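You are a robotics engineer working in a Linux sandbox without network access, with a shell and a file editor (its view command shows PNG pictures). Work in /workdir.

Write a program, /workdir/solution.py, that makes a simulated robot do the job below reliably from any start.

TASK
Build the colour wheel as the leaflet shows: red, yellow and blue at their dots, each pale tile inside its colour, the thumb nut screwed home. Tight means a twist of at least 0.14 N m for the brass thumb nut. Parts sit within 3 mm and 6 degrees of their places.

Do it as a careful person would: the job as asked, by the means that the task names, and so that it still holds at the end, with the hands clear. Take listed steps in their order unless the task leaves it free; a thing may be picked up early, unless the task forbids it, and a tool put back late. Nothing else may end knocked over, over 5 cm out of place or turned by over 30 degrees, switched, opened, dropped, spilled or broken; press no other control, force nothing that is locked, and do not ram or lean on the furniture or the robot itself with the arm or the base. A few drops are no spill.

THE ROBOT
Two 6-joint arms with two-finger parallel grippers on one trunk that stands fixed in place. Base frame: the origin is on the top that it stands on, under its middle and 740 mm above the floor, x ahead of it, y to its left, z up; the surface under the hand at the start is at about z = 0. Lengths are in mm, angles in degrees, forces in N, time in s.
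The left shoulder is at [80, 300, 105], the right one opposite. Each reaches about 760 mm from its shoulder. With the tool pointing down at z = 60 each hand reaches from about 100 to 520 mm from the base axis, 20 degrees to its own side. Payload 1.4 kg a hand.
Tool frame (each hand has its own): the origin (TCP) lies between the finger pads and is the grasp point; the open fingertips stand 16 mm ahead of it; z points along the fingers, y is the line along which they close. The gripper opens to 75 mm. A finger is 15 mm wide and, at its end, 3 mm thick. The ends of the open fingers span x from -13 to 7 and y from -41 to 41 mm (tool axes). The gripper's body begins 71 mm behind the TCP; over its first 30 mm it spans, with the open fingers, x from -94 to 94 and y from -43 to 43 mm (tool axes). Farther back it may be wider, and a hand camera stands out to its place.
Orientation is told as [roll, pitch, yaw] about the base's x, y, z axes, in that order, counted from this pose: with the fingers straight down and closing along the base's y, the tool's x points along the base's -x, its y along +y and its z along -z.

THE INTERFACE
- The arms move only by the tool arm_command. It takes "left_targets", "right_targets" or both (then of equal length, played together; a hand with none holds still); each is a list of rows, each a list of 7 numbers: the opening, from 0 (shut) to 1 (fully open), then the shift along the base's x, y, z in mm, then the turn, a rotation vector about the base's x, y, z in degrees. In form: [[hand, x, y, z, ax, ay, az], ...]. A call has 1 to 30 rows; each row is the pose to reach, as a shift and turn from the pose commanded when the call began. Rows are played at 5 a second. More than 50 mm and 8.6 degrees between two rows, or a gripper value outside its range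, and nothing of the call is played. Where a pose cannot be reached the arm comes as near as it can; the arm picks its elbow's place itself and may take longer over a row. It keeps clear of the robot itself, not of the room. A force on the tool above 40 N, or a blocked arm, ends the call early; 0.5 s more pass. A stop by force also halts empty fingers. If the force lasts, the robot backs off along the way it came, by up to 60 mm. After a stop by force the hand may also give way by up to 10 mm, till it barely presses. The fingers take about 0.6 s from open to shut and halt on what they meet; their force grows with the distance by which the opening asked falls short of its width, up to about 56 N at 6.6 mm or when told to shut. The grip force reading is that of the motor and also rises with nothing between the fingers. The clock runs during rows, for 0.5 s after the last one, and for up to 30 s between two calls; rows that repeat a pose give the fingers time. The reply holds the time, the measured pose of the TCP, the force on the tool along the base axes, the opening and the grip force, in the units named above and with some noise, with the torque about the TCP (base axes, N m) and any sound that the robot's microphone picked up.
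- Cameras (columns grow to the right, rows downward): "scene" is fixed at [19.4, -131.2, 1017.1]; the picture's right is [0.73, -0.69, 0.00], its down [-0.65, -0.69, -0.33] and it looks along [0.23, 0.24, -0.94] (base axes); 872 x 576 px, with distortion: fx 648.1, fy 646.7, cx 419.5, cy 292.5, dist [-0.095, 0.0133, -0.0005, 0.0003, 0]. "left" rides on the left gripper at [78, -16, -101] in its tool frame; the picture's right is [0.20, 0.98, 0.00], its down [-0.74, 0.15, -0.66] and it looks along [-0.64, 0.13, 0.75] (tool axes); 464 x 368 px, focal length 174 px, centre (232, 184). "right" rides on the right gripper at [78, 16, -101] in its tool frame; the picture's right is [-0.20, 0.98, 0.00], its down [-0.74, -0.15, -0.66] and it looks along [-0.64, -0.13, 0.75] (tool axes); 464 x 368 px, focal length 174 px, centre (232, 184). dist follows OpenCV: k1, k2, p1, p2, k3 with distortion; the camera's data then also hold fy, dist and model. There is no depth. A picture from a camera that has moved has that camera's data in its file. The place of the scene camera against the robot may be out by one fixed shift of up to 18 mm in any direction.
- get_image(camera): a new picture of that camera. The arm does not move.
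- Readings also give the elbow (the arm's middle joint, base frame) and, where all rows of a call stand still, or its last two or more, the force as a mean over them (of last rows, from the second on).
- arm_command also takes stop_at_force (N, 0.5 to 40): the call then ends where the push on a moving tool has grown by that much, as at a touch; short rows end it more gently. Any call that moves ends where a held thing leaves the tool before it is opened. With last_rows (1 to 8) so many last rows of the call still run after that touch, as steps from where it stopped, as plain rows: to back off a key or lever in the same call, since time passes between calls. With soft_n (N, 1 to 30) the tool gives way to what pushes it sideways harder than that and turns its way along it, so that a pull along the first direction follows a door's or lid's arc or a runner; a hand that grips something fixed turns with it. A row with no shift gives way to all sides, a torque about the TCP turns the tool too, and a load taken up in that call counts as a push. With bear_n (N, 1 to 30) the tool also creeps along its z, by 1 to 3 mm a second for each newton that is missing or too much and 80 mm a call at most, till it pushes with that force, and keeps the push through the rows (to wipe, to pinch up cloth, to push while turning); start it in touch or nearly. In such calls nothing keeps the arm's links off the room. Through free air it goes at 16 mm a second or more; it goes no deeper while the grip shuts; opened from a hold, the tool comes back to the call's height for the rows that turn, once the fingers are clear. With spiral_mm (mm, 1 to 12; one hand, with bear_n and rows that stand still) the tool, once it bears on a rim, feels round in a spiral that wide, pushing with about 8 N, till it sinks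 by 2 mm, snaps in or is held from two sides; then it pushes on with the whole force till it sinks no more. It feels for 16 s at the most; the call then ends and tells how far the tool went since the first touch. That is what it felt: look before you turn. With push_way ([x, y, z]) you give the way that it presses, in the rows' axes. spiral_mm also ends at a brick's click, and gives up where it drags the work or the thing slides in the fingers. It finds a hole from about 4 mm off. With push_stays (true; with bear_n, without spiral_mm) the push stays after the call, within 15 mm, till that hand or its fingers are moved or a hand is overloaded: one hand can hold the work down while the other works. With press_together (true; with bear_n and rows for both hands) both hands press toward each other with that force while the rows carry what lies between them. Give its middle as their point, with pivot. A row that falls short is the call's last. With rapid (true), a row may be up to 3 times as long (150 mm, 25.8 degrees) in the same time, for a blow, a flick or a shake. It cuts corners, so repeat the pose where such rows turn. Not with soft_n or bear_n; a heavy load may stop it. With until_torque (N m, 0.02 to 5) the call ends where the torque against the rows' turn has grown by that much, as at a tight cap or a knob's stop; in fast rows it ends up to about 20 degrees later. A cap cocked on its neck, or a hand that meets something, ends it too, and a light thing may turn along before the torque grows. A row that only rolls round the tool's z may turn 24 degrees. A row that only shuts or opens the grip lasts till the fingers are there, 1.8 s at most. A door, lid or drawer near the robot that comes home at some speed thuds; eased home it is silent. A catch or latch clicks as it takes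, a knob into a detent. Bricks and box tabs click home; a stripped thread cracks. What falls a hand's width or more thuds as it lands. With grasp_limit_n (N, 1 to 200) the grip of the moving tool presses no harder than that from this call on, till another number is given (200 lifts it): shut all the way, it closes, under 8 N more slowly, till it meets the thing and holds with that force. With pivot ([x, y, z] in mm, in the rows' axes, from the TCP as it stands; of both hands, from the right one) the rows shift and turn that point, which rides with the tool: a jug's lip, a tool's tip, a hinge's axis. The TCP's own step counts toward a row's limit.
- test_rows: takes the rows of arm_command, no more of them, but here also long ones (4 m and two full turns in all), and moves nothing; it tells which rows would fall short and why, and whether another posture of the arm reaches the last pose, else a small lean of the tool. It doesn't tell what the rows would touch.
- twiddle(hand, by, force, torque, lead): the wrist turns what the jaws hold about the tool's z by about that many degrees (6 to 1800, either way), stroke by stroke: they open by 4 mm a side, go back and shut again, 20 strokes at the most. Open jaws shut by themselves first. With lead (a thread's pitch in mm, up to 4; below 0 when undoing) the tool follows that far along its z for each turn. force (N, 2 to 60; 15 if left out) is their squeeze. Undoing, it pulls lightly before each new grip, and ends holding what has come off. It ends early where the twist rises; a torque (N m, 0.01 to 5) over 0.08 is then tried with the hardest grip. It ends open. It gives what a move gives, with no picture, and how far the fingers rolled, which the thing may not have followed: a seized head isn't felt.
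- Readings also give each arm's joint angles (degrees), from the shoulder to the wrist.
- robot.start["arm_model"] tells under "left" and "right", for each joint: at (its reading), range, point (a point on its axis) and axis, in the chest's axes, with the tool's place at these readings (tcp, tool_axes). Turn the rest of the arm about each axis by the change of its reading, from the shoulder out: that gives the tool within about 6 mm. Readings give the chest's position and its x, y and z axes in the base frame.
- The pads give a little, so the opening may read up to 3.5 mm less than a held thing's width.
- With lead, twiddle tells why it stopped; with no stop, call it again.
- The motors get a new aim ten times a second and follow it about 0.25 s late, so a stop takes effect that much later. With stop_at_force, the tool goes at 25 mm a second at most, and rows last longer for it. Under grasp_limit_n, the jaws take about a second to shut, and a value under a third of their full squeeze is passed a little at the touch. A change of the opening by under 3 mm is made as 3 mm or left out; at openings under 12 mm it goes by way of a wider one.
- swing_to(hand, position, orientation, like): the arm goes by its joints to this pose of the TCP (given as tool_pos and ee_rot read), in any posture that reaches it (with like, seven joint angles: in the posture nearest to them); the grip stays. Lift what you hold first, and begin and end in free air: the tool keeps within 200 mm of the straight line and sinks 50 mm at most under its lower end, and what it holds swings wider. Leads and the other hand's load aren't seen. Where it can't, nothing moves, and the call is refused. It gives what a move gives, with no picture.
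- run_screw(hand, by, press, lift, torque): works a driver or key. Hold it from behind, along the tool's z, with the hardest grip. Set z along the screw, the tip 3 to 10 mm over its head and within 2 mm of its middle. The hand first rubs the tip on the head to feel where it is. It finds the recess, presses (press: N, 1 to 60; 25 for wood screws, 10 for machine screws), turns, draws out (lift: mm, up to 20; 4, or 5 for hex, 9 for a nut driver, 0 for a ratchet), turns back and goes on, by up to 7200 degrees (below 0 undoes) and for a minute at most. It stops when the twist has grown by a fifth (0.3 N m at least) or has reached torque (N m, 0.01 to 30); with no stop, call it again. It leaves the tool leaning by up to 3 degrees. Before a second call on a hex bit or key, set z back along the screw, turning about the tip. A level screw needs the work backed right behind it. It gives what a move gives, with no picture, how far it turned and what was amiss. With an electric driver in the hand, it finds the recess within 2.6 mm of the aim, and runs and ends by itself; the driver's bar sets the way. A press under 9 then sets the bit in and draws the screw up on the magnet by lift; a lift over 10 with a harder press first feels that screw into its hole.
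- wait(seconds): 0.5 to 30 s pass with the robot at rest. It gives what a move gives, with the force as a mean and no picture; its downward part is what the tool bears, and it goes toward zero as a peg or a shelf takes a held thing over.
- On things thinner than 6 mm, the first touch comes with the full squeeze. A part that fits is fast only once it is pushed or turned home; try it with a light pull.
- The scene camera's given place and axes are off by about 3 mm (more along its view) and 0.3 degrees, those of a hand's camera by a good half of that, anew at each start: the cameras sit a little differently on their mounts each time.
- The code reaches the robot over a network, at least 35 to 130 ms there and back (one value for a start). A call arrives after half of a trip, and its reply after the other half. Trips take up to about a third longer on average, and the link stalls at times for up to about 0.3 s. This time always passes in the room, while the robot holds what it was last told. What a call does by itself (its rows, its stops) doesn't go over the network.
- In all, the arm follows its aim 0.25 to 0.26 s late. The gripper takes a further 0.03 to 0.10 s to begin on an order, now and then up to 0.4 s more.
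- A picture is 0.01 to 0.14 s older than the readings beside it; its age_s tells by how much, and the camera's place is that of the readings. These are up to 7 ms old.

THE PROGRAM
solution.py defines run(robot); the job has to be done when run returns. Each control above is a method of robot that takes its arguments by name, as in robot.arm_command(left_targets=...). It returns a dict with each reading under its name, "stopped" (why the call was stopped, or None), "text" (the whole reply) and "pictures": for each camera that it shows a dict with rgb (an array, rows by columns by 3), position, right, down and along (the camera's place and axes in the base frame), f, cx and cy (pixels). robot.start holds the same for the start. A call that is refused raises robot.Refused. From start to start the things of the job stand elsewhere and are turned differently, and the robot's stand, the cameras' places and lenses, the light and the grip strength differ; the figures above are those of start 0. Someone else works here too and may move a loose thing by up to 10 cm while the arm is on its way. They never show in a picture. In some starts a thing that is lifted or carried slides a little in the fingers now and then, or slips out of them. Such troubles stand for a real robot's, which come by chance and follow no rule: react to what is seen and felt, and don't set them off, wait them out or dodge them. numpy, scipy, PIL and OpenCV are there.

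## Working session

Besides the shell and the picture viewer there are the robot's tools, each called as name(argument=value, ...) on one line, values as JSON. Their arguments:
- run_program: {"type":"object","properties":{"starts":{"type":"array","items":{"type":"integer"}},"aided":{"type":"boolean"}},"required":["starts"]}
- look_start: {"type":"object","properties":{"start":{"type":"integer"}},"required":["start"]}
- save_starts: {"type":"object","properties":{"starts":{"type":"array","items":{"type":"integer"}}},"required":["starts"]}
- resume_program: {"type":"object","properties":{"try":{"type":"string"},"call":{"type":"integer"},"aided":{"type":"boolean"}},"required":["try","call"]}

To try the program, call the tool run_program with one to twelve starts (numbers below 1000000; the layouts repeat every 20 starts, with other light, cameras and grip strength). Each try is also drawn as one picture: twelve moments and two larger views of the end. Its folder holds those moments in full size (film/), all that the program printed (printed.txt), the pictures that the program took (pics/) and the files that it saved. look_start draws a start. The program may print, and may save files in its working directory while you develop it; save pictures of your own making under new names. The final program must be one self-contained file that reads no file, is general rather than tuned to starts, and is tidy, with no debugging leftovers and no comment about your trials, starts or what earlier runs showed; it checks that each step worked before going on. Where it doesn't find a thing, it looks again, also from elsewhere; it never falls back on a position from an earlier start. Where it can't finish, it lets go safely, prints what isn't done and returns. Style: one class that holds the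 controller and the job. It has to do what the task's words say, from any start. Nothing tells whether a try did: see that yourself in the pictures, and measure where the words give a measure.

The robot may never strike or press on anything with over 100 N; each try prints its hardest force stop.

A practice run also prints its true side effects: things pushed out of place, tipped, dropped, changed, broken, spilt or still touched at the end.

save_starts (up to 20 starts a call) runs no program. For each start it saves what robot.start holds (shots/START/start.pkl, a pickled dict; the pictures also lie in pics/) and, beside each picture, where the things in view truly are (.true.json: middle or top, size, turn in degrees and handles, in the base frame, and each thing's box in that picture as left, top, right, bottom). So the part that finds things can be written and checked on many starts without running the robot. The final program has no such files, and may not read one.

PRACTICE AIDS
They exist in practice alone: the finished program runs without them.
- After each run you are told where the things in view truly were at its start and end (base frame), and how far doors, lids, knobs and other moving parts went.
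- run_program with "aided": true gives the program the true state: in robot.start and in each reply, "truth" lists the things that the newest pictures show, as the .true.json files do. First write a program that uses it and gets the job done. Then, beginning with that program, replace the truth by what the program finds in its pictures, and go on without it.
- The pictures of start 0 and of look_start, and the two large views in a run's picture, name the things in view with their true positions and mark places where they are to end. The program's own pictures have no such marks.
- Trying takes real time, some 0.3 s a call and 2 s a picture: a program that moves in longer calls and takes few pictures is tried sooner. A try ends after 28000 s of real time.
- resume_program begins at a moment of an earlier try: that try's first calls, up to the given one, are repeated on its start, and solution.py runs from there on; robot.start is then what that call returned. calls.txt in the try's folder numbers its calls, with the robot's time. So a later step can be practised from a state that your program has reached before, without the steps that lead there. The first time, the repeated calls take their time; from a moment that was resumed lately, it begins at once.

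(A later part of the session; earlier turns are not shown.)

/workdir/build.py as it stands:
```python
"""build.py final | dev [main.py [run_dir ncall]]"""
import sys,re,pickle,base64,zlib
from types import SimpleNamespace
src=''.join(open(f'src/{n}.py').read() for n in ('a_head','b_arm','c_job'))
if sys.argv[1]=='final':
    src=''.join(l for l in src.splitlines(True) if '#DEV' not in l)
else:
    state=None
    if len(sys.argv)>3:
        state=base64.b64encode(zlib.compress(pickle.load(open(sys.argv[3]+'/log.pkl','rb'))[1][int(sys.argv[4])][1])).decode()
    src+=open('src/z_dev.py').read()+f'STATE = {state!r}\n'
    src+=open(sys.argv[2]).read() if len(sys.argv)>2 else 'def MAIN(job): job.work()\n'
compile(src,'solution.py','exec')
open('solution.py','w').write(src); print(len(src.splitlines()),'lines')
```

```bash
cd /workdir && grep -h "SLIPPED thumb" runs/03[679]_*/notes.txt | awk '{print $8,$9,$10}' | tr -d '[' | sort -k3 -n | awk '{printf "%s(%s,%s) ", $3,$1,$2} END{print ""}'; sed -n 350,392p runs/039_start41010/notes.txt | cut -c1-250; echo; sed -n 355,376p runs/039_start613/notes.txt | cut -c1-250
```

```text
6.12(-0.37,0.20) 6.17(-1.05,-0.87) 6.36(-0.87,0.60) 6.36(-1.56,0.23) 6.40(-0.10,0.22) 6.53(-0.11,-0.07) 6.53(0.16,0.16) 6.58(1.06,0.49) 6.62(-0.41,0.39) 6.66(-0.45,-0.33) 6.68(-0.38,-0.58) 6.70(-1.05,0.38) 6.72(0.08,-0.16) 6.75(-0.85,-0.75) 6.76(1.01,-0.66) 6.77(0.52,0.49) 6.81(0.44,0.88) 6.88(-0.19,0.27) 6.92(-0.24,0.34) 6.93(-0.22,-0.63) 6.95(0.77,-0.46) 6.98(-0.20,-0.22) 6.99(0.11,0.72) 7.00(-0.25,0.40) 7.00(1.29,0.79) 7.01(0.09,-0.25) 7.02(-0.16,0.49) 7.07(-0.78,-0.48) 7.09(-0.01,1.02) 7.16(-0.29,-0.25) 7.16(-0.29,0.15) 7.18(0.38,0.20) 7.21(-0.67,-0.30) 7.30(0.21,-0.70) 7.37(0.06,0.46) 9.72(-0.52,1.87) 9.88(-0.94,1.46) 10.00(0.83,-0.10) 10.18(-1.82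,0.11) 10.26(0.35,1.06) 10.41(2.12,0.86) 10.61(1.33,1.20) 13.99(0.44,-1.06) 14.20(0.38,-2.43) 
 908.9 c378 p123 board 1.00 164 [317.63 7.45 20.31] [0.01 0.06 3.11]
 908.9 c378 p123 lineup [2.06 1.04 7.28 0.16 -1.01 -0.63]
 912.0 c379 p123 ease miss [-0.70 -1.03 -2.27 -0.30 0.40 0.05] F [-0.60 0.60 -0.10]
 912.0 c380 p124 grip 0.83 46 change [0.15 -2.59 -0.05 0.28 0.04 0.11] at [-3.49 0.14 19.66] loose 0.83 [-2.08 0.22 18.76] [0.15 4.12 -0.00] true dz -0.0 tilt 2 at [313.0, 4.0, 81.0] yaw -36.0
 912.0 c380 p124 board 1.00 187 [318.82 6.27 20.17] [0.03 0.12 2.88]
 912.0 c380 p124 lineup [-0.04 -1.06 -2.16 -0.04 -0.53 0.25]
 921.4 c382 p124 ease miss [0.58 -0.98 8.28 0.52 -0.65 -0.12] F [0.30 1.40 3.60]
 921.4 c382 p124 SLIPPED thumb nut 12.00 [0.35 1.06 10.26 0.34 0.76 -0.12]
 925.4 c384 p124 ease miss [-0.47 -1.27 -0.83 0.06 0.20 0.08] F [0.40 -1.10 -0.70]
 925.4 c385 p125 grip 0.67 46 change [0.23 -2.37 -0.02 0.19 0.02 0.07] at [-3.27 0.22 19.64] loose 0.80 [-1.83 0.30 18.43] [0.30 3.67 -0.00] true dz 0.7 tilt 1 at [315.0, 2.0, 82.0] yaw -37.0
 925.4 c385 p125 board 1.00 156 [318.33 6.63 19.79] [-0.04 0.06 2.91]
 925.4 c385 p125 lineup [0.84 1.72 -0.53 -0.33 -0.19 -0.03]
 928.4 c386 p125 ease miss [0.67 1.00 -0.63 0.09 0.03 0.03] F [0.70 1.50 -0.10]
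 928.4 c387 p126 grip 0.83 46 change [0.16 -2.59 -0.06 0.19 0.02 0.08] at [-3.49 0.16 19.68] loose 0.78 [-2.42 0.27 19.08] [0.12 3.27 -0.00] true dz 0.1 tilt 1 at [315.0, 5.0, 82.0] yaw -37.0
 928.4 c387 p126 board 1.00 157 [318.18 6.65 19.99] [-0.01 0.03 2.90]
 928.4 c387 p126 lineup [-1.81 0.73 -1.08 -0.00 -0.12 0.02]
 931.4 c388 p126 ease miss [-0.02 0.17 -1.83 -0.11 0.14 0.05] F [0.90 1.60 -0.90]
 931.4 c389 p127 grip 0.78 46 change [0.28 -2.50 -0.05 0.22 0.06 0.09] at [-3.40 0.28 19.67] loose 0.80 [-2.15 0.33 18.80] [0.41 3.62 -0.00] true dz 0.0 tilt 1 at [314.0, 4.0, 81.0] yaw -37.0
 931.4 c389 p127 board 1.00 158 [318.45 6.52 20.13] [-0.04 0.04 2.86]
 931.4 c389 p127 lineup [-0.57 0.32 -2.17 -0.05 -0.25 0.04]
 940.7 c391 p127 ease miss [0.62 1.20 8.19 1.10 -0.90 0.06] F [-2.70 -0.60 1.50]
 940.7 c391 p127 SLIPPED thumb nut 12.00 [-1.82 0.11 10.18 0.30 1.40 0.06]
 941.9 c392 p127 PUT BACK thumb nut
 957.2 c395 p127 ease miss [0.78 -0.06 7.94 0.08 -0.25 -0.02] F [-0.80 0.40 2.40]
 960.0 c397 p127 SEEK BOARD
 968.9 c400 p128 board 0.99 189 [313.93 2.61 19.63] [-0.07 0.03 3.53]
 968.9 c400 p128 POINTER 0.77 116 [-0.06 -0.64 -0.15] -0.14
 968.9 c400 p128 PLAN thumb nut right cost 0.20 yaw 60.00 lean 0.00 relay False [318.47 6.55]
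 980.0 c403 p129 refit 0.81 75 [1.11 1.14 0.19] z 4.19 tilt 0.22 [39.56 0.80 0.53 0.00] 0.16
 983.7 c404 p129 ease miss [0.08 0.03 2.52 -0.35 -0.36 -0.17] F [-0.80 0.30 -0.50]
 983.7 c405 p130 refit 0.89 75 [-1.01 -1.08 1.47] z 5.66 tilt 0.14 [40.07 0.83 0.37 0.00] 0.41
 986.7 c406 p130 ease miss [1.35 -0.54 6.61 -0.44 -0.52 -0.08] F [1.10 0.40 2.00]
 989.5 c407 p130 ease miss [-0.14 -0.14 -1.90 -0.16 0.12 -0.25] F [1.00 0.20 0.40]
 992.3 c409 p130 shut 26.40 touched True z 5.27 seen 5.66 off [1.56 0.06 1.26]
 994.1 c411 p131 SIDES [0.80 0.42] NUT
 994.1 c411 p131 grip 0.80 45 change [0.21 0.77 -0.12 -0.05 -0.04 -0.10] at [-1.61 0.20 17.86] loose 0.83 [-2.85 0.02 19.51] [0.19 -0.36 0.03] true dz -0.6 tilt 1 at [442.0, -379.0, 31.0] yaw 76.0
 999.0 c413 p132 grip 0.89 45 change [0.17 0.67 -0.09 -0.14 0.07 -0.22] at [-1.50 0.19 17.83] loose 0.93 [-1.45 0.16 18.08] [0.18 1.41 0.04] true dz -0.4 tilt 0 at [316.0, 4.0, 93.0] yaw 168.0
 999.0 c413 p132 board 1.00 158 [317.54 7.10 20.36] [-0.08 -0.03 3.07]
 999.0 c413 p132 lineup [0.25 -2.60 10.03 0.45 0.46 -0.74]
1002.1 c414 p132 ease miss [0.29 -0.07 -2.12 -0.19 0.30 -0.01] F [-0.10 0.00 -0.40]
1002.1 c415 p133 grip 0.80 46 change [0.21 0.54 -0.04 -0.12 0.09 -0.18] at [-1.40 0.09 17.78] loose 0.80 [-0.58 0.21 17.13] [0.18 1.87 0.04] true dz 0.2 tilt 0 at [314.0, 4.0, 81.0] yaw 169.0
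1002.1 c415 p133 board 0.99 160 [318.00 6.34 19.91] [-0.05 0.13 2.98]
1002.1 c415 p133 lineup [0.54 -0.43 -2.08 0.25 0.38 0.09]

 776.8 c344 p113 SIDES [0.70 0.40] NUT
 776.8 c344 p113 grip 0.70 46 change [0.76 -2.71 -0.02 -0.17 0.09 -0.01] at [-2.68 0.76 19.05] loose 0.80 [-4.11 0.69 19.95] [0.66 -5.30 0.02] true dz 2.2 tilt 1 at [452.0, -377.0, 30.0] yaw 89.0
 789.4 c347 p114 grip 0.51 47 change [0.83 -2.29 -0.12 0.13 0.11 -0.01] at [-2.27 0.83 19.14] loose 0.52 [-1.93 0.50 19.45] [-0.02 3.79 -0.01] true dz -1.5 tilt 2 at [346.0, -2.0, 90.0] yaw -34.0
 789.4 c347 p114 board 0.99 158 [346.15 0.68 21.56] [0.06 -0.06 -2.33]
 789.4 c347 p114 lineup [-1.58 1.98 6.90 -0.19 -1.16 -0.81]
 792.5 c348 p114 ease miss [-0.77 -0.96 -2.96 -0.71 0.69 0.02] F [0.00 -1.00 -0.40]
 792.5 c349 p115 grip 0.77 47 change [1.11 -2.04 -0.08 0.10 0.16 -0.01] at [-2.01 1.11 19.10] loose 0.74 [-1.37 0.94 18.79] [0.50 3.20 0.01] true dz -1.2 tilt 2 at [343.0, -1.0, 81.0] yaw -33.0
 792.5 c349 p115 board 0.99 154 [346.78 -0.01 21.17] [0.03 -0.01 -2.49]
 792.5 c349 p115 lineup [0.16 -0.49 -1.99 -0.39 -0.72 0.16]
 801.8 c351 p115 ease miss [1.54 -0.13 7.90 0.38 -0.58 -0.13] F [1.20 0.20 2.30]
 801.8 c351 p115 SLIPPED thumb nut 12.00 [-0.94 1.46 9.88 0.29 0.63 -0.13]
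 806.0 c353 p115 ease miss [0.01 1.12 -1.05 -0.17 0.24 0.16] F [0.30 1.80 0.10]
 806.0 c354 p116 grip 0.66 47 change [0.83 -2.33 -0.10 0.15 0.10 -0.01] at [-2.31 0.83 19.12] loose 0.65 [-2.41 0.65 19.77] [0.21 2.06 0.00] true dz -0.7 tilt 1 at [344.0, 0.0, 82.0] yaw -33.0
 806.0 c354 p116 board 1.00 152 [346.98 0.49 21.19] [-0.02 -0.08 -2.55]
 806.0 c354 p116 lineup [-2.30 -0.22 -0.51 -0.25 -0.16 0.24]
 809.0 c355 p116 ease miss [-0.32 -0.82 -2.18 -0.25 0.21 -0.06] F [-0.60 -0.20 -1.00]
 809.0 c356 p117 grip 0.62 47 change [0.90 -2.19 -0.07 0.12 0.10 -0.01] at [-2.16 0.90 19.10] loose 0.67 [-1.98 0.62 19.42] [0.06 3.35 0.00] true dz -1.3 tilt 1 at [344.0, -1.0, 81.0] yaw -34.0
 809.0 c356 p117 board 0.99 155 [347.24 -0.07 21.14] [0.02 -0.09 -2.58]
 809.0 c356 p117 lineup [-1.09 0.24 -1.79 -0.22 -0.21 0.01]
 818.1 c358 p117 ease miss [1.54 -0.80 7.75 0.64 -0.93 -0.34] F [-0.10 -0.20 1.80]
 818.1 c358 p117 SLIPPED thumb nut 12.00 [-0.52 1.87 9.72 0.44 1.04 -0.34]
 819.5 c359 p117 PUT BACK thumb nut
```

```bash
cd /workdir && python3 build.py final && awk 'length>120' solution.py | head; python3 tmp/unused.py | grep -v nodoc; wc -l solution.py; diff solution.py tmp/final_038.py; cp solution.py tmp/final_040.py
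```

```text
1486 lines
unused def __init__
unused arg tool self
unused arg vertical self
unused arg viewpoint self
unused arg fit_errors self
unused arg refit self
1486 solution.py
1182,1183c1182
<         for squeeze in (15, 200):               # gently till the fingers meet the part, then with all their force
<             self.set_jaws(arm, 0, grasp_limit_n=squeeze)
---
>         self.set_jaws(arm, 0, grasp_limit_n=200)
```

```bash
cd /workdir && sed -n 1,420p solution.py
```

```text
"""Build the colour wheel: twelve tiles, then spacer, pointer and thumb nut, in the leaflet's order.

The arms' readings are degrees off and their joints stick, so each arm is first calibrated against
the board's white lattice. Parts are found by fitting their edges in the hand cameras' pictures, and
a held part is lined up with its place in one and the same picture. Lengths in mm, angles in radians
unless a name or call says otherwise; a pose is a 4 x 4 matrix.
"""
from contextlib import suppress
from itertools import product
from types import SimpleNamespace

import cv2
import numpy as np
from scipy.optimize import least_squares, linear_sum_assignment
from scipy.spatial.transform import Rotation

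DEG = np.pi / 180
DOWN = np.diag([-1.0, 1.0, -1.0, 1.0])      # the tool with its fingers straight down
JOINTS = [0, 1, 3, 4, 5, 6]                 # the readings that belong to real joints
DITHER = np.array([0.7, 1.2, -1.2, 0.9, 0.7, 0.9]) * DEG    # just beyond each joint's friction
STIFFNESS = np.array([80, 80, 80, 10, 10, 10]) * 1000.0     # of the joints, in N mm per radian
TIP = 16.0                                  # fingertips ahead of the TCP
OPEN = 75.0                                 # the widest opening
FINGER = np.array([[5, 0, 16], [-6, 0, 16], [5, 3, 16], [-6, 3, 16], [10, 0, -58], [10, 23, -58],
                   [-62, 0, -58], [-62, 23, -58], [10, 0, -72], [10, 24, -72]], float)
BODY = np.array([[-94, -43, -71], [-94, 43, -71], [94, -35, -85], [94, 35, -85]], float)    # the hand's corners

TRAY_Z, POCKET_Z, LATTICE_Z, POST_Z = 4.0, 11.5, 19.5, 69.5
LOWEST = -10.0                              # a part on the table is never seen lower than this
BOARD_RADIUS, DOT_RADIUS = 116.0, 107.0
FLAT, ASKEW = (1.5, 0.7, 0.7), (4, 8, 8)    # play in height and tilt (degrees) of a part that was laid or fell
# The colours in the leaflet's order: the pockets' direction from the red dot (degrees), and the hue
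# and saturation of the large and of the pale tile.
COLOURS = {"blue": (120, (223, 0.62), (217, 0.28)), "yellow": (240, (49, 0.74), (52, 0.29)),
           "red": (0, (0, 0.65), (0, 0.28)), "purple": (60, (268, 0.51), (270, 0.22)),
           "green": (180, (133, 0.51), (121, 0.2)), "orange": (300, (23, 0.74), (27, 0.48))}
POINTER_YAW = 300 * DEG                     # the pointer lies on the line from blue to orange
HOVER = 6.0                                 # how far above the post a part is lined up
PITCH, TIGHT = 1.25, 0.14                   # the nut's thread, and its least twist in N m
# How a tile goes into its pocket. Each stage: outward and upward of its seat (mm), inner edge down
# and twist (degrees), push inward and downward (N), rows. The first is where it is lined up.
TIPPING = [(3.5, 17.0, 10, 0.0, 0.0, 0.0, 0),
           (3.5, 6.5, 10, 0.0, 0.0, 0.6, 5),
           (-0.7, 6.5, 10, 0.0, 2.0, 0.5, 8),
           (-0.7, 4.0, 7, 1.5, 2.0, 1.0, 3),
           (-0.7, 2.0, 4, -1.5, 2.0, 1.5, 4),
           (0.0, 0.0, 0, 0.0, 0.0, 2.5, 4)]


# ---------------------------------------------------------------------------------------- geometry

def pose_of(shift=(0, 0, 0), turn=(0, 0, 0)):
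    """The pose with this translation and rotation vector."""
    pose = np.eye(4)
    pose[:3, :3] = cv2.Rodrigues(np.array(turn, float))[0]
    pose[:3, 3] = shift
    return pose


def level_pose(x, y, z, yaw):
    """A pose without tilt."""
    return pose_of((x, y, z), (0, 0, yaw))


def inverse(pose):
    result = np.eye(4)
    result[:3, :3] = pose[:3, :3].T
    result[:3, 3] = -pose[:3, :3].T @ pose[:3, 3]
    return result


def turn_of(pose):
    """The rotation vector of a pose."""
    return Rotation.from_matrix(pose[:3, :3]).as_rotvec()


def offset_of(pose):
    """Translation and rotation vector as six numbers."""
    return np.r_[pose[:3, 3], turn_of(pose)]


def yaw_of(pose):
    return np.arctan2(pose[1, 0] - pose[0, 1], pose[0, 0] + pose[1, 1])


def levelled(pose, z=None):
    """The pose without its tilt, perhaps at another height."""
    return level_pose(pose[0, 3], pose[1, 3], pose[2, 3] if z is None else z, yaw_of(pose))


def moved(pose, shift=(0, 0, 0), turn=(0, 0, 0)):
    """The pose turned about its own origin and shifted, both in base axes."""
    result = pose_of(turn=turn) @ pose
    result[:3, 3] = pose[:3, 3] + shift
    return result


def at_height(pose, z):
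    return moved(pose, (0, 0, z - pose[2, 3]))


def carry(pose, points):
    """Points given in the frame of a pose, in the frame that the pose is given in."""
    return points @ pose[:3, :3].T + pose[:3, 3]


def gap(a, b):
    """Horizontal distance between two poses."""
    return np.hypot(*(a[:2, 3] - b[:2, 3]))


def wrap(angle, period=2 * np.pi):
    """The angle brought to within half a period of zero."""
    return (angle + period / 2) % period - period / 2


def axes_pose(axes, position):
    """The pose with these nearly orthonormal axes and this position."""
    u, _, v = np.linalg.svd(np.array(axes, float).T)
    pose = np.eye(4)
    pose[:3, :3] = u @ v
    pose[:3, 3] = position
    return pose


def read_tool(reply, side):
    """A tool's pose as its arm reads it."""
    turn = Rotation.from_euler("xyz", reply[side + "_ee_rot"], degrees=True).as_rotvec()
    return pose_of(reply[side + "_tool_pos"], turn) @ DOWN


def read_camera(picture):
    """A hand camera's pose as its arm reads it."""
    return axes_pose([picture["right"], picture["down"], picture["along"]], picture["position"])


# ------------------------------------------------------------------------------- shapes of the parts

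def fan(first, last, count):
    """Unit vectors at evenly spaced angles."""
    angles = np.linspace(first, last, count)
    return np.c_[np.cos(angles), np.sin(angles)]


def circle(count):
    return fan(0, 2 * np.pi * (1 - 1 / count), count)


def raised(points, z):
    """Points of a plane at this height."""
    return np.c_[points, np.full(len(points), float(z))]


def along(normals):
    """Directions of an outline with these outward normals."""
    return raised(np.c_[-normals[:, 1], normals[:, 0]], 0)


def sector_outline(inner, outer, inset, spacing):
    """Points and outward normals of a sixth of a ring, centred on the x axis."""
    points, normals = [], []
    for radius, sign in ((outer, 1), (inner, -1)):
        half = np.pi / 6 - np.arcsin((inset + 1.8) / radius)
        rays = fan(-half, half, int(2 * half * radius / spacing) + 2)
        points.append(rays * radius)
        normals.append(rays * sign)
    for sign in (1, -1):
        ray, normal = np.array([0.75 ** 0.5, sign * 0.5]), np.array([-0.5, sign * 0.75 ** 0.5])
        radii = np.linspace(inner + 1.8, outer - 1.8, int((outer - inner) / spacing))
        points.append(radii[:, None] * ray - inset * normal)
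        normals.append(np.tile(normal, (len(radii), 1)))
    return np.vstack(points), np.vstack(normals)


def blade_outline():
    """Points and outward normals of the pointer's two blades."""
    x = np.linspace(16, 70, 16)
    points = np.c_[x, 9.5 - x / 9]
    normals = np.tile(np.array([1, 9]) / np.hypot(1, 9), (len(x), 1))
    flips = [(1, 1), (1, -1), (-1, 1), (-1, -1)]
    return np.vstack([points * f for f in flips]), np.vstack([normals * f for f in flips])


def make_shape(radius, foot, top, hole, grip_z, period, outline=None, plate=None, seat_radius=0.0, least=0.62):
    """An upright cylinder (knob, hub or body) and perhaps a flat plate; the origin is under the cylinder.

    The shape repeats after a turn by the period (0 if it's round); at least that share of its edges must be seen.
    """
    points, normals = outline or (circle(24) * radius, circle(24))
    points = points - (seat_radius, 0)
    return SimpleNamespace(radius=radius, foot=foot, top=top, hole=hole, grip_z=grip_z, period=period,
                           points=points, normals=normals, plate=plate, seat_radius=seat_radius, least=least,
                           face=plate[1] if plate else top, span=np.linalg.norm(points, axis=1).max() + 2, lie=None)


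def make_posture(lie, turned, stroke, **changes):
    """The shape of a nut that isn't upright; lie is the pose of the upright nut's frame in this shape's.

    The stroke gives the grip's height and the hand's lean (degrees) before and after a tip toward the turned shape.
    """
    return SimpleNamespace(**{**vars(NUT), "foot": 0, "lie": lie, "turned": turned, "stroke": stroke, **changes})


LARGE = make_shape(6.5, 10, 27, 0, 26.0, 2 * np.pi, sector_outline(58.7, 97.3, 2.7, 2.6), (0, 10), 78.0)
SMALL = make_shape(6.5, 10, 27, 0, 26.0, 2 * np.pi, sector_outline(22.7, 53.3, 2.7, 1.8), (0, 10), 38.0)
SPACER = make_shape(11.9, 1, 24, 4.4, 25.0, 0)
POINTER = make_shape(13.0, 0, 14, 4.4, 19.0, np.pi, blade_outline(), (1.5, 8.4))
NUT = make_shape(13.3, 3, 14, 4.2, 19.0, 0, least=0.5)
ON_EDGE = make_posture(pose_of((-9, 0, 13.6), (0, np.pi / 2, 0)), NUT, ((13.5, -30), (11, 42)),
                       top=27, grip_z=23.0, period=2 * np.pi)
OVERTURNED = make_posture(pose_of((0, 0, 14), (0, np.pi, 0)), ON_EDGE, ((7.5, -32), (15, 44)), face=10, grip_z=18.0)
POSTURES = (NUT, ON_EDGE, OVERTURNED)


def flanks(radius, heights, eye):
    """Points on the two lines that bound an upright cylinder as seen from the eye."""
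    half = np.arccos(min(1, radius / np.hypot(*eye[:2])))
    rays = fan(-half, half, 2) @ level_pose(0, 0, 0, np.arctan2(eye[1], eye[0]))[:2, :2].T
    return np.vstack([raised(rays * radius, z) for z in heights])


def nut_edges(eye):
    """Points and directions of the edges of the nut's rim, boss and bore that show from an eye on any side."""
    rings = [(circle(count), radius, z) for count, radius, z in
             ((40, 13.6, 14), (40, 13.6, 4.5), (28, 9, 0), (16, 4.2, 14), (16, 4.2, 0))]
    sides = flanks(13.6, (6, 8, 10, 12), eye)
    points = np.vstack([raised(rays * radius, z) for rays, radius, z in rings] + [sides])
    directions = np.vstack([along(rays) for rays, _, _ in rings] + [np.tile([0, 0, 1.0], (len(sides), 1))])
    sight = (eye - points) / np.linalg.norm(eye - points, axis=1, keepdims=True)
    x, y, z = (points + sight * np.arange(1, 28)[:, None, None]).T
    shown = ~((np.hypot(x, y) < np.where(z > 4.7, 13.3, 8.7)) & (abs(z - 7) < 6.8)).any(1)
    return points[shown], directions[shown]


def part_edges(shape, eye):
    """Points and directions of the edges that show from an eye given in the part's frame."""
    if shape.lie is not None:
        points, directions = nut_edges(carry(inverse(shape.lie), eye))
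        return carry(shape.lie, points), directions @ shape.lie[:3, :3].T
    points, directions = [], []

    def add(xy, normals, z, shown):
        points.append(raised(xy[shown], z))
        directions.append(along(normals[shown]))

    def facing(xy, normals, slant=0.22):
        return ((eye[:2] - xy) * normals).sum(1) > slant * eye[2]

    if shape.plate:
        xy, normals = shape.points, shape.normals
        wall = facing(xy, normals, 0)       # of a wall seen at a grazing angle only the foot shows clearly
        for z, shown in ((shape.plate[1], ~wall | facing(xy, normals)), (shape.plate[0], wall)):
            sight = (eye[:2] - xy) * (shape.top - z) / (eye[2] - z)
            nearest = np.clip(-(xy * sight).sum(1) / ((sight ** 2).sum(1) + 1e-9), 0, 1)
            clear = np.linalg.norm(xy + nearest[:, None] * sight, axis=1) > shape.radius + 2
            add(xy, normals, z, shown & clear)
    rays = circle(int(shape.radius * 3))
    add(rays * shape.radius, rays, shape.top, slice(None))
    if shape.hole:
        add(circle(16) * shape.hole, circle(16), shape.top, slice(None))
    if shape is not POINTER:
        add(rays * shape.radius, rays, shape.foot, facing(rays * shape.radius, rays))
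        if np.hypot(*eye[:2]) > 0.3 * eye[2]:
            points.append(flanks(shape.radius, np.arange(shape.foot + 2, shape.top - 1, 2.5), eye))
            directions.append(np.tile([0, 0, 1.0], (len(points[-1]), 1)))
    return np.vstack(points), np.vstack(directions)


def board_edges():
    """Edges of the white lattice and its dots, at z = 0, each running with the white on its left."""
    points, normals = [circle(200) * BOARD_RADIUS], [circle(200)]
    for angle in range(0, 360, 60):
        turn = level_pose(0, 0, 0, angle * DEG)[:2, :2].T
        for inner, outer in ((58, 98), (22, 54)):
            xy, out = sector_outline(inner, outer, 2, 3.5)
            points.append(xy @ turn)
            normals.append(-out @ turn)
        if angle % 120 == 0:
            points.append((circle(14) * 6.5 + (DOT_RADIUS, 0)) @ turn)
            normals.append(-circle(14) @ turn)
    return raised(np.vstack(points), 0), along(np.vstack(normals))


BOARD_EDGES = board_edges()


# ------------------------------------------------------------------------------------------ pictures

def project(view, points):
    """Pixels of points given in the base frame; points behind the camera land outside the picture."""
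    local = (points - view.pose[:3, 3]) @ view.pose[:3, :3]
    pixels = view.f * local[..., :2] / np.maximum(local[..., 2:], 1) + view.centre
    return np.where(local[..., 2:] > 1, np.clip(pixels, -4000, 4000), -4000.0)


def sample(image, pixels, outside=0):
    """An image's values at these pixels."""
    pixels = np.atleast_2d(pixels).astype(np.float32)
    grid = pixels.reshape(len(pixels), -1, 2)
    values = cv2.remap(image, grid, None, cv2.INTER_LINEAR, borderMode=cv2.BORDER_CONSTANT,
                       borderValue=(outside,) * 4)
    return values.reshape(pixels.shape[:-1] + image.shape[2:])


def cover(mask, pixels, margin):
    """Mark the convex hull of these pixels, and a margin round it."""
    hull = cv2.convexHull(np.round(pixels).astype(np.int32))
    cv2.fillConvexPoly(mask, hull, 1)
    cv2.polylines(mask, [hull], True, 1, 2 * margin + 1)


def top_view(view, centre, half, z, scale):
    """The picture laid onto a level plane (rows along x, columns along y), where it's valid, and the grid."""
    steps = np.arange(-half, half, 1 / scale)
    x, y = np.meshgrid(centre[0] + steps, centre[1] + steps, indexing="ij")
    grid = np.stack([x, y, np.full_like(x, z)], -1)
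    pixels = project(view, grid)
    return sample(view.image, pixels), sample(view.hidden, pixels, 1) == 0, grid


def peaks(score, count, radius, least):
    """Indices of the highest local maxima."""
    tops = (score == cv2.dilate(score, np.ones((2 * radius + 1,) * 2))) & (score > least)
    places = np.argwhere(tops)
    return [tuple(p) for p in places[np.argsort(-score[tops])[:count]]]


def seek_edges(view, points, directions, reach, white):
    """Look across the model's edges for those in the picture: the points in sight, their normals and offsets."""
    pixels = project(view, points)
    usable = sample(view.hidden, pixels, 1) == 0
    points, pixels = points[usable], pixels[usable]
    if len(points) == 0:
        return points, pixels, np.zeros(0)
    run = project(view, points + 0.3 * directions[usable]) - pixels
    run /= np.linalg.norm(run, axis=1, keepdims=True) + 1e-9
    normals = np.c_[-run[:, 1], run[:, 0]]
    steps = np.arange(-np.ceil(2 * reach) - 2, np.ceil(2 * reach) + 3) / 2
    line = pixels[:, None] + normals[:, None] * steps[:, None]
    profile = sum(sample(view.image, line + side * run[:, None]) for side in (-1, 0, 1)) / 3
    if white:
        slope = profile[:, :-2].min(2) - profile[:, 2:].min(2)
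    else:
        slope = np.linalg.norm(profile[:, :-2] - profile[:, 2:], axis=2)
    slope *= sample(view.hidden, line[:, 1:-1], 1) == 0
    before, middle, after, steps = slope[:, :-2], slope[:, 1:-1], slope[:, 2:], steps[2:-2]
    strength = np.where((middle >= before) & (middle >= after) & (middle > 5), middle, 0)
    worth = np.sqrt(strength) if white else np.minimum(strength, 30)
    best = np.argmax(worth * np.exp(-0.5 * (steps / reach) ** 2), axis=1)
    a, b, c, found = (values[np.arange(len(best)), best] for values in (before, middle, after, strength))
    offsets = steps[best] + 0.25 * (a - c) / np.minimum(a - 2 * b + c, -1e-6)
    return points, normals, np.where(found > 0, offsets, np.nan)


def fit_edges(view, shape, pose, sigma, reaches=(4, 2.5, 1.5, 1.5), prior=None, axes=None):
    """Refine the pose of a part (or of the board, without a shape) until its edges lie on the picture's.

    sigma is the spread (mm, degrees) round the prior, in the axes of another pose; both are the given pose
    unless named. The result tells how many edge points were in sight and which share of them matched.
    """
    from_prior = inverse(pose if prior is None else prior)
    scaled = np.kron(np.eye(2), np.eye(3) if axes is None else (from_prior @ axes)[:3, :3]) / sigma
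    scaled[:, 3:] /= DEG
    firmness = scaled @ scaled.T
    share, count = 0.0, 0
    for reach in reaches:
        local, directions = part_edges(shape, carry(inverse(pose), view.pose[:3, 3])) if shape else BOARD_EDGES
        points, normals, offsets = seek_edges(view, carry(pose, local), directions @ pose[:3, :3].T, reach, not shape)
        count, found = len(points), np.isfinite(offsets)
        if found.sum() < 8:
            return SimpleNamespace(pose=pose, share=0.0, count=count)
        points, normals, offsets = points[found], normals[found], offsets[found]
        seen = carry(inverse(view.pose), points)
        pull = np.c_[normals, -(normals * seen[:, :2]).sum(1) / seen[:, 2]] * view.f / seen[:, 2:]
        pull = pull @ view.pose[:3, :3].T @ pose[:3, :3]
        jacobian = np.c_[pull, np.cross(carry(inverse(pose), points), pull)]
        so_far, step = offset_of(from_prior @ pose), np.zeros(6)
        for width in reach * np.array([1, 0.6, 0.4, 0.3, 0.3]):
            weights = 1 / (1 + ((offsets - jacobian @ step) / width) ** 2) / (0.4 * reach) ** 2
            information = jacobian.T @ (jacobian * weights[:, None]) + firmness
            step = np.linalg.solve(information, jacobian.T @ (weights * offsets) - firmness @ so_far)
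        pose = pose @ pose_of(step[:3], step[3:])
        share = (abs(offsets - jacobian @ step) < 0.7).sum() / count
    return SimpleNamespace(pose=pose, share=share, count=count)


def share_of(fit):
    return fit.share


def colour_of(view, shape, pose):
    """Hue (degrees), saturation, brightness and doubt of each colour that a part's upper face may have.

    There are several where a channel is overexposed, since that may be brighter than it shows.
    """
    if shape.plate:
        xy = shape.points - shape.normals * (1.0 if shape is POINTER else 3.0)
    else:
        xy = shape.normals * (shape.radius + shape.hole) / 2 * ((0.5, 1) if shape is ON_EDGE else 1)
    pixels = project(view, carry(pose, raised(xy, shape.face)))
    shown = sample(view.hidden, pixels, 1) == 0
    rgb = np.median(sample(view.image, pixels[shown]), axis=0) if shown.any() else np.zeros(3)
    gains = np.array(list(product(*[(1, 1.08, 1.16, 1.24) if level > 248 else (1,) for level in rgb])))
    colours = cv2.cvtColor((rgb * gains / view.white / 255).astype(np.float32)[None], cv2.COLOR_RGB2HSV)[0]
    return np.c_[colours, (((gains - 1) / 0.2) ** 2).sum(1)]


def spot_parts(view, shape, centre, floor, play):
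    """Things of this shape that lie near the centre, with so much play in their height and tilt."""
    scale = 0.7
    image, valid, grid = top_view(view, centre, 140 + shape.span, floor + shape.face, scale)
    dx, dy = (cv2.Sobel(image, cv2.CV_32F, *order) / 8 for order in ((0, 1), (1, 0)))
    weight = cv2.erode(valid.astype(np.uint8), np.ones((3, 3))) / ((dx ** 2 + dy ** 2).sum(2) + 40)
    fields = [cv2.GaussianBlur((field.sum(2) * weight).astype(np.float32), (0, 0), 0.9)
              for field in (dx ** 2 - dy ** 2, 2 * dx * dy)]
    points, normals = shape.points, shape.normals
    if shape.hole:
        points, normals = np.vstack([points, circle(8) * shape.hole]), np.vstack([normals, circle(8)])
    middle = int(shape.span * scale) + 1
    yaws = np.arange(0, shape.period - 1e-6, 3.5 / shape.span) if shape.plate else [0.0]
```

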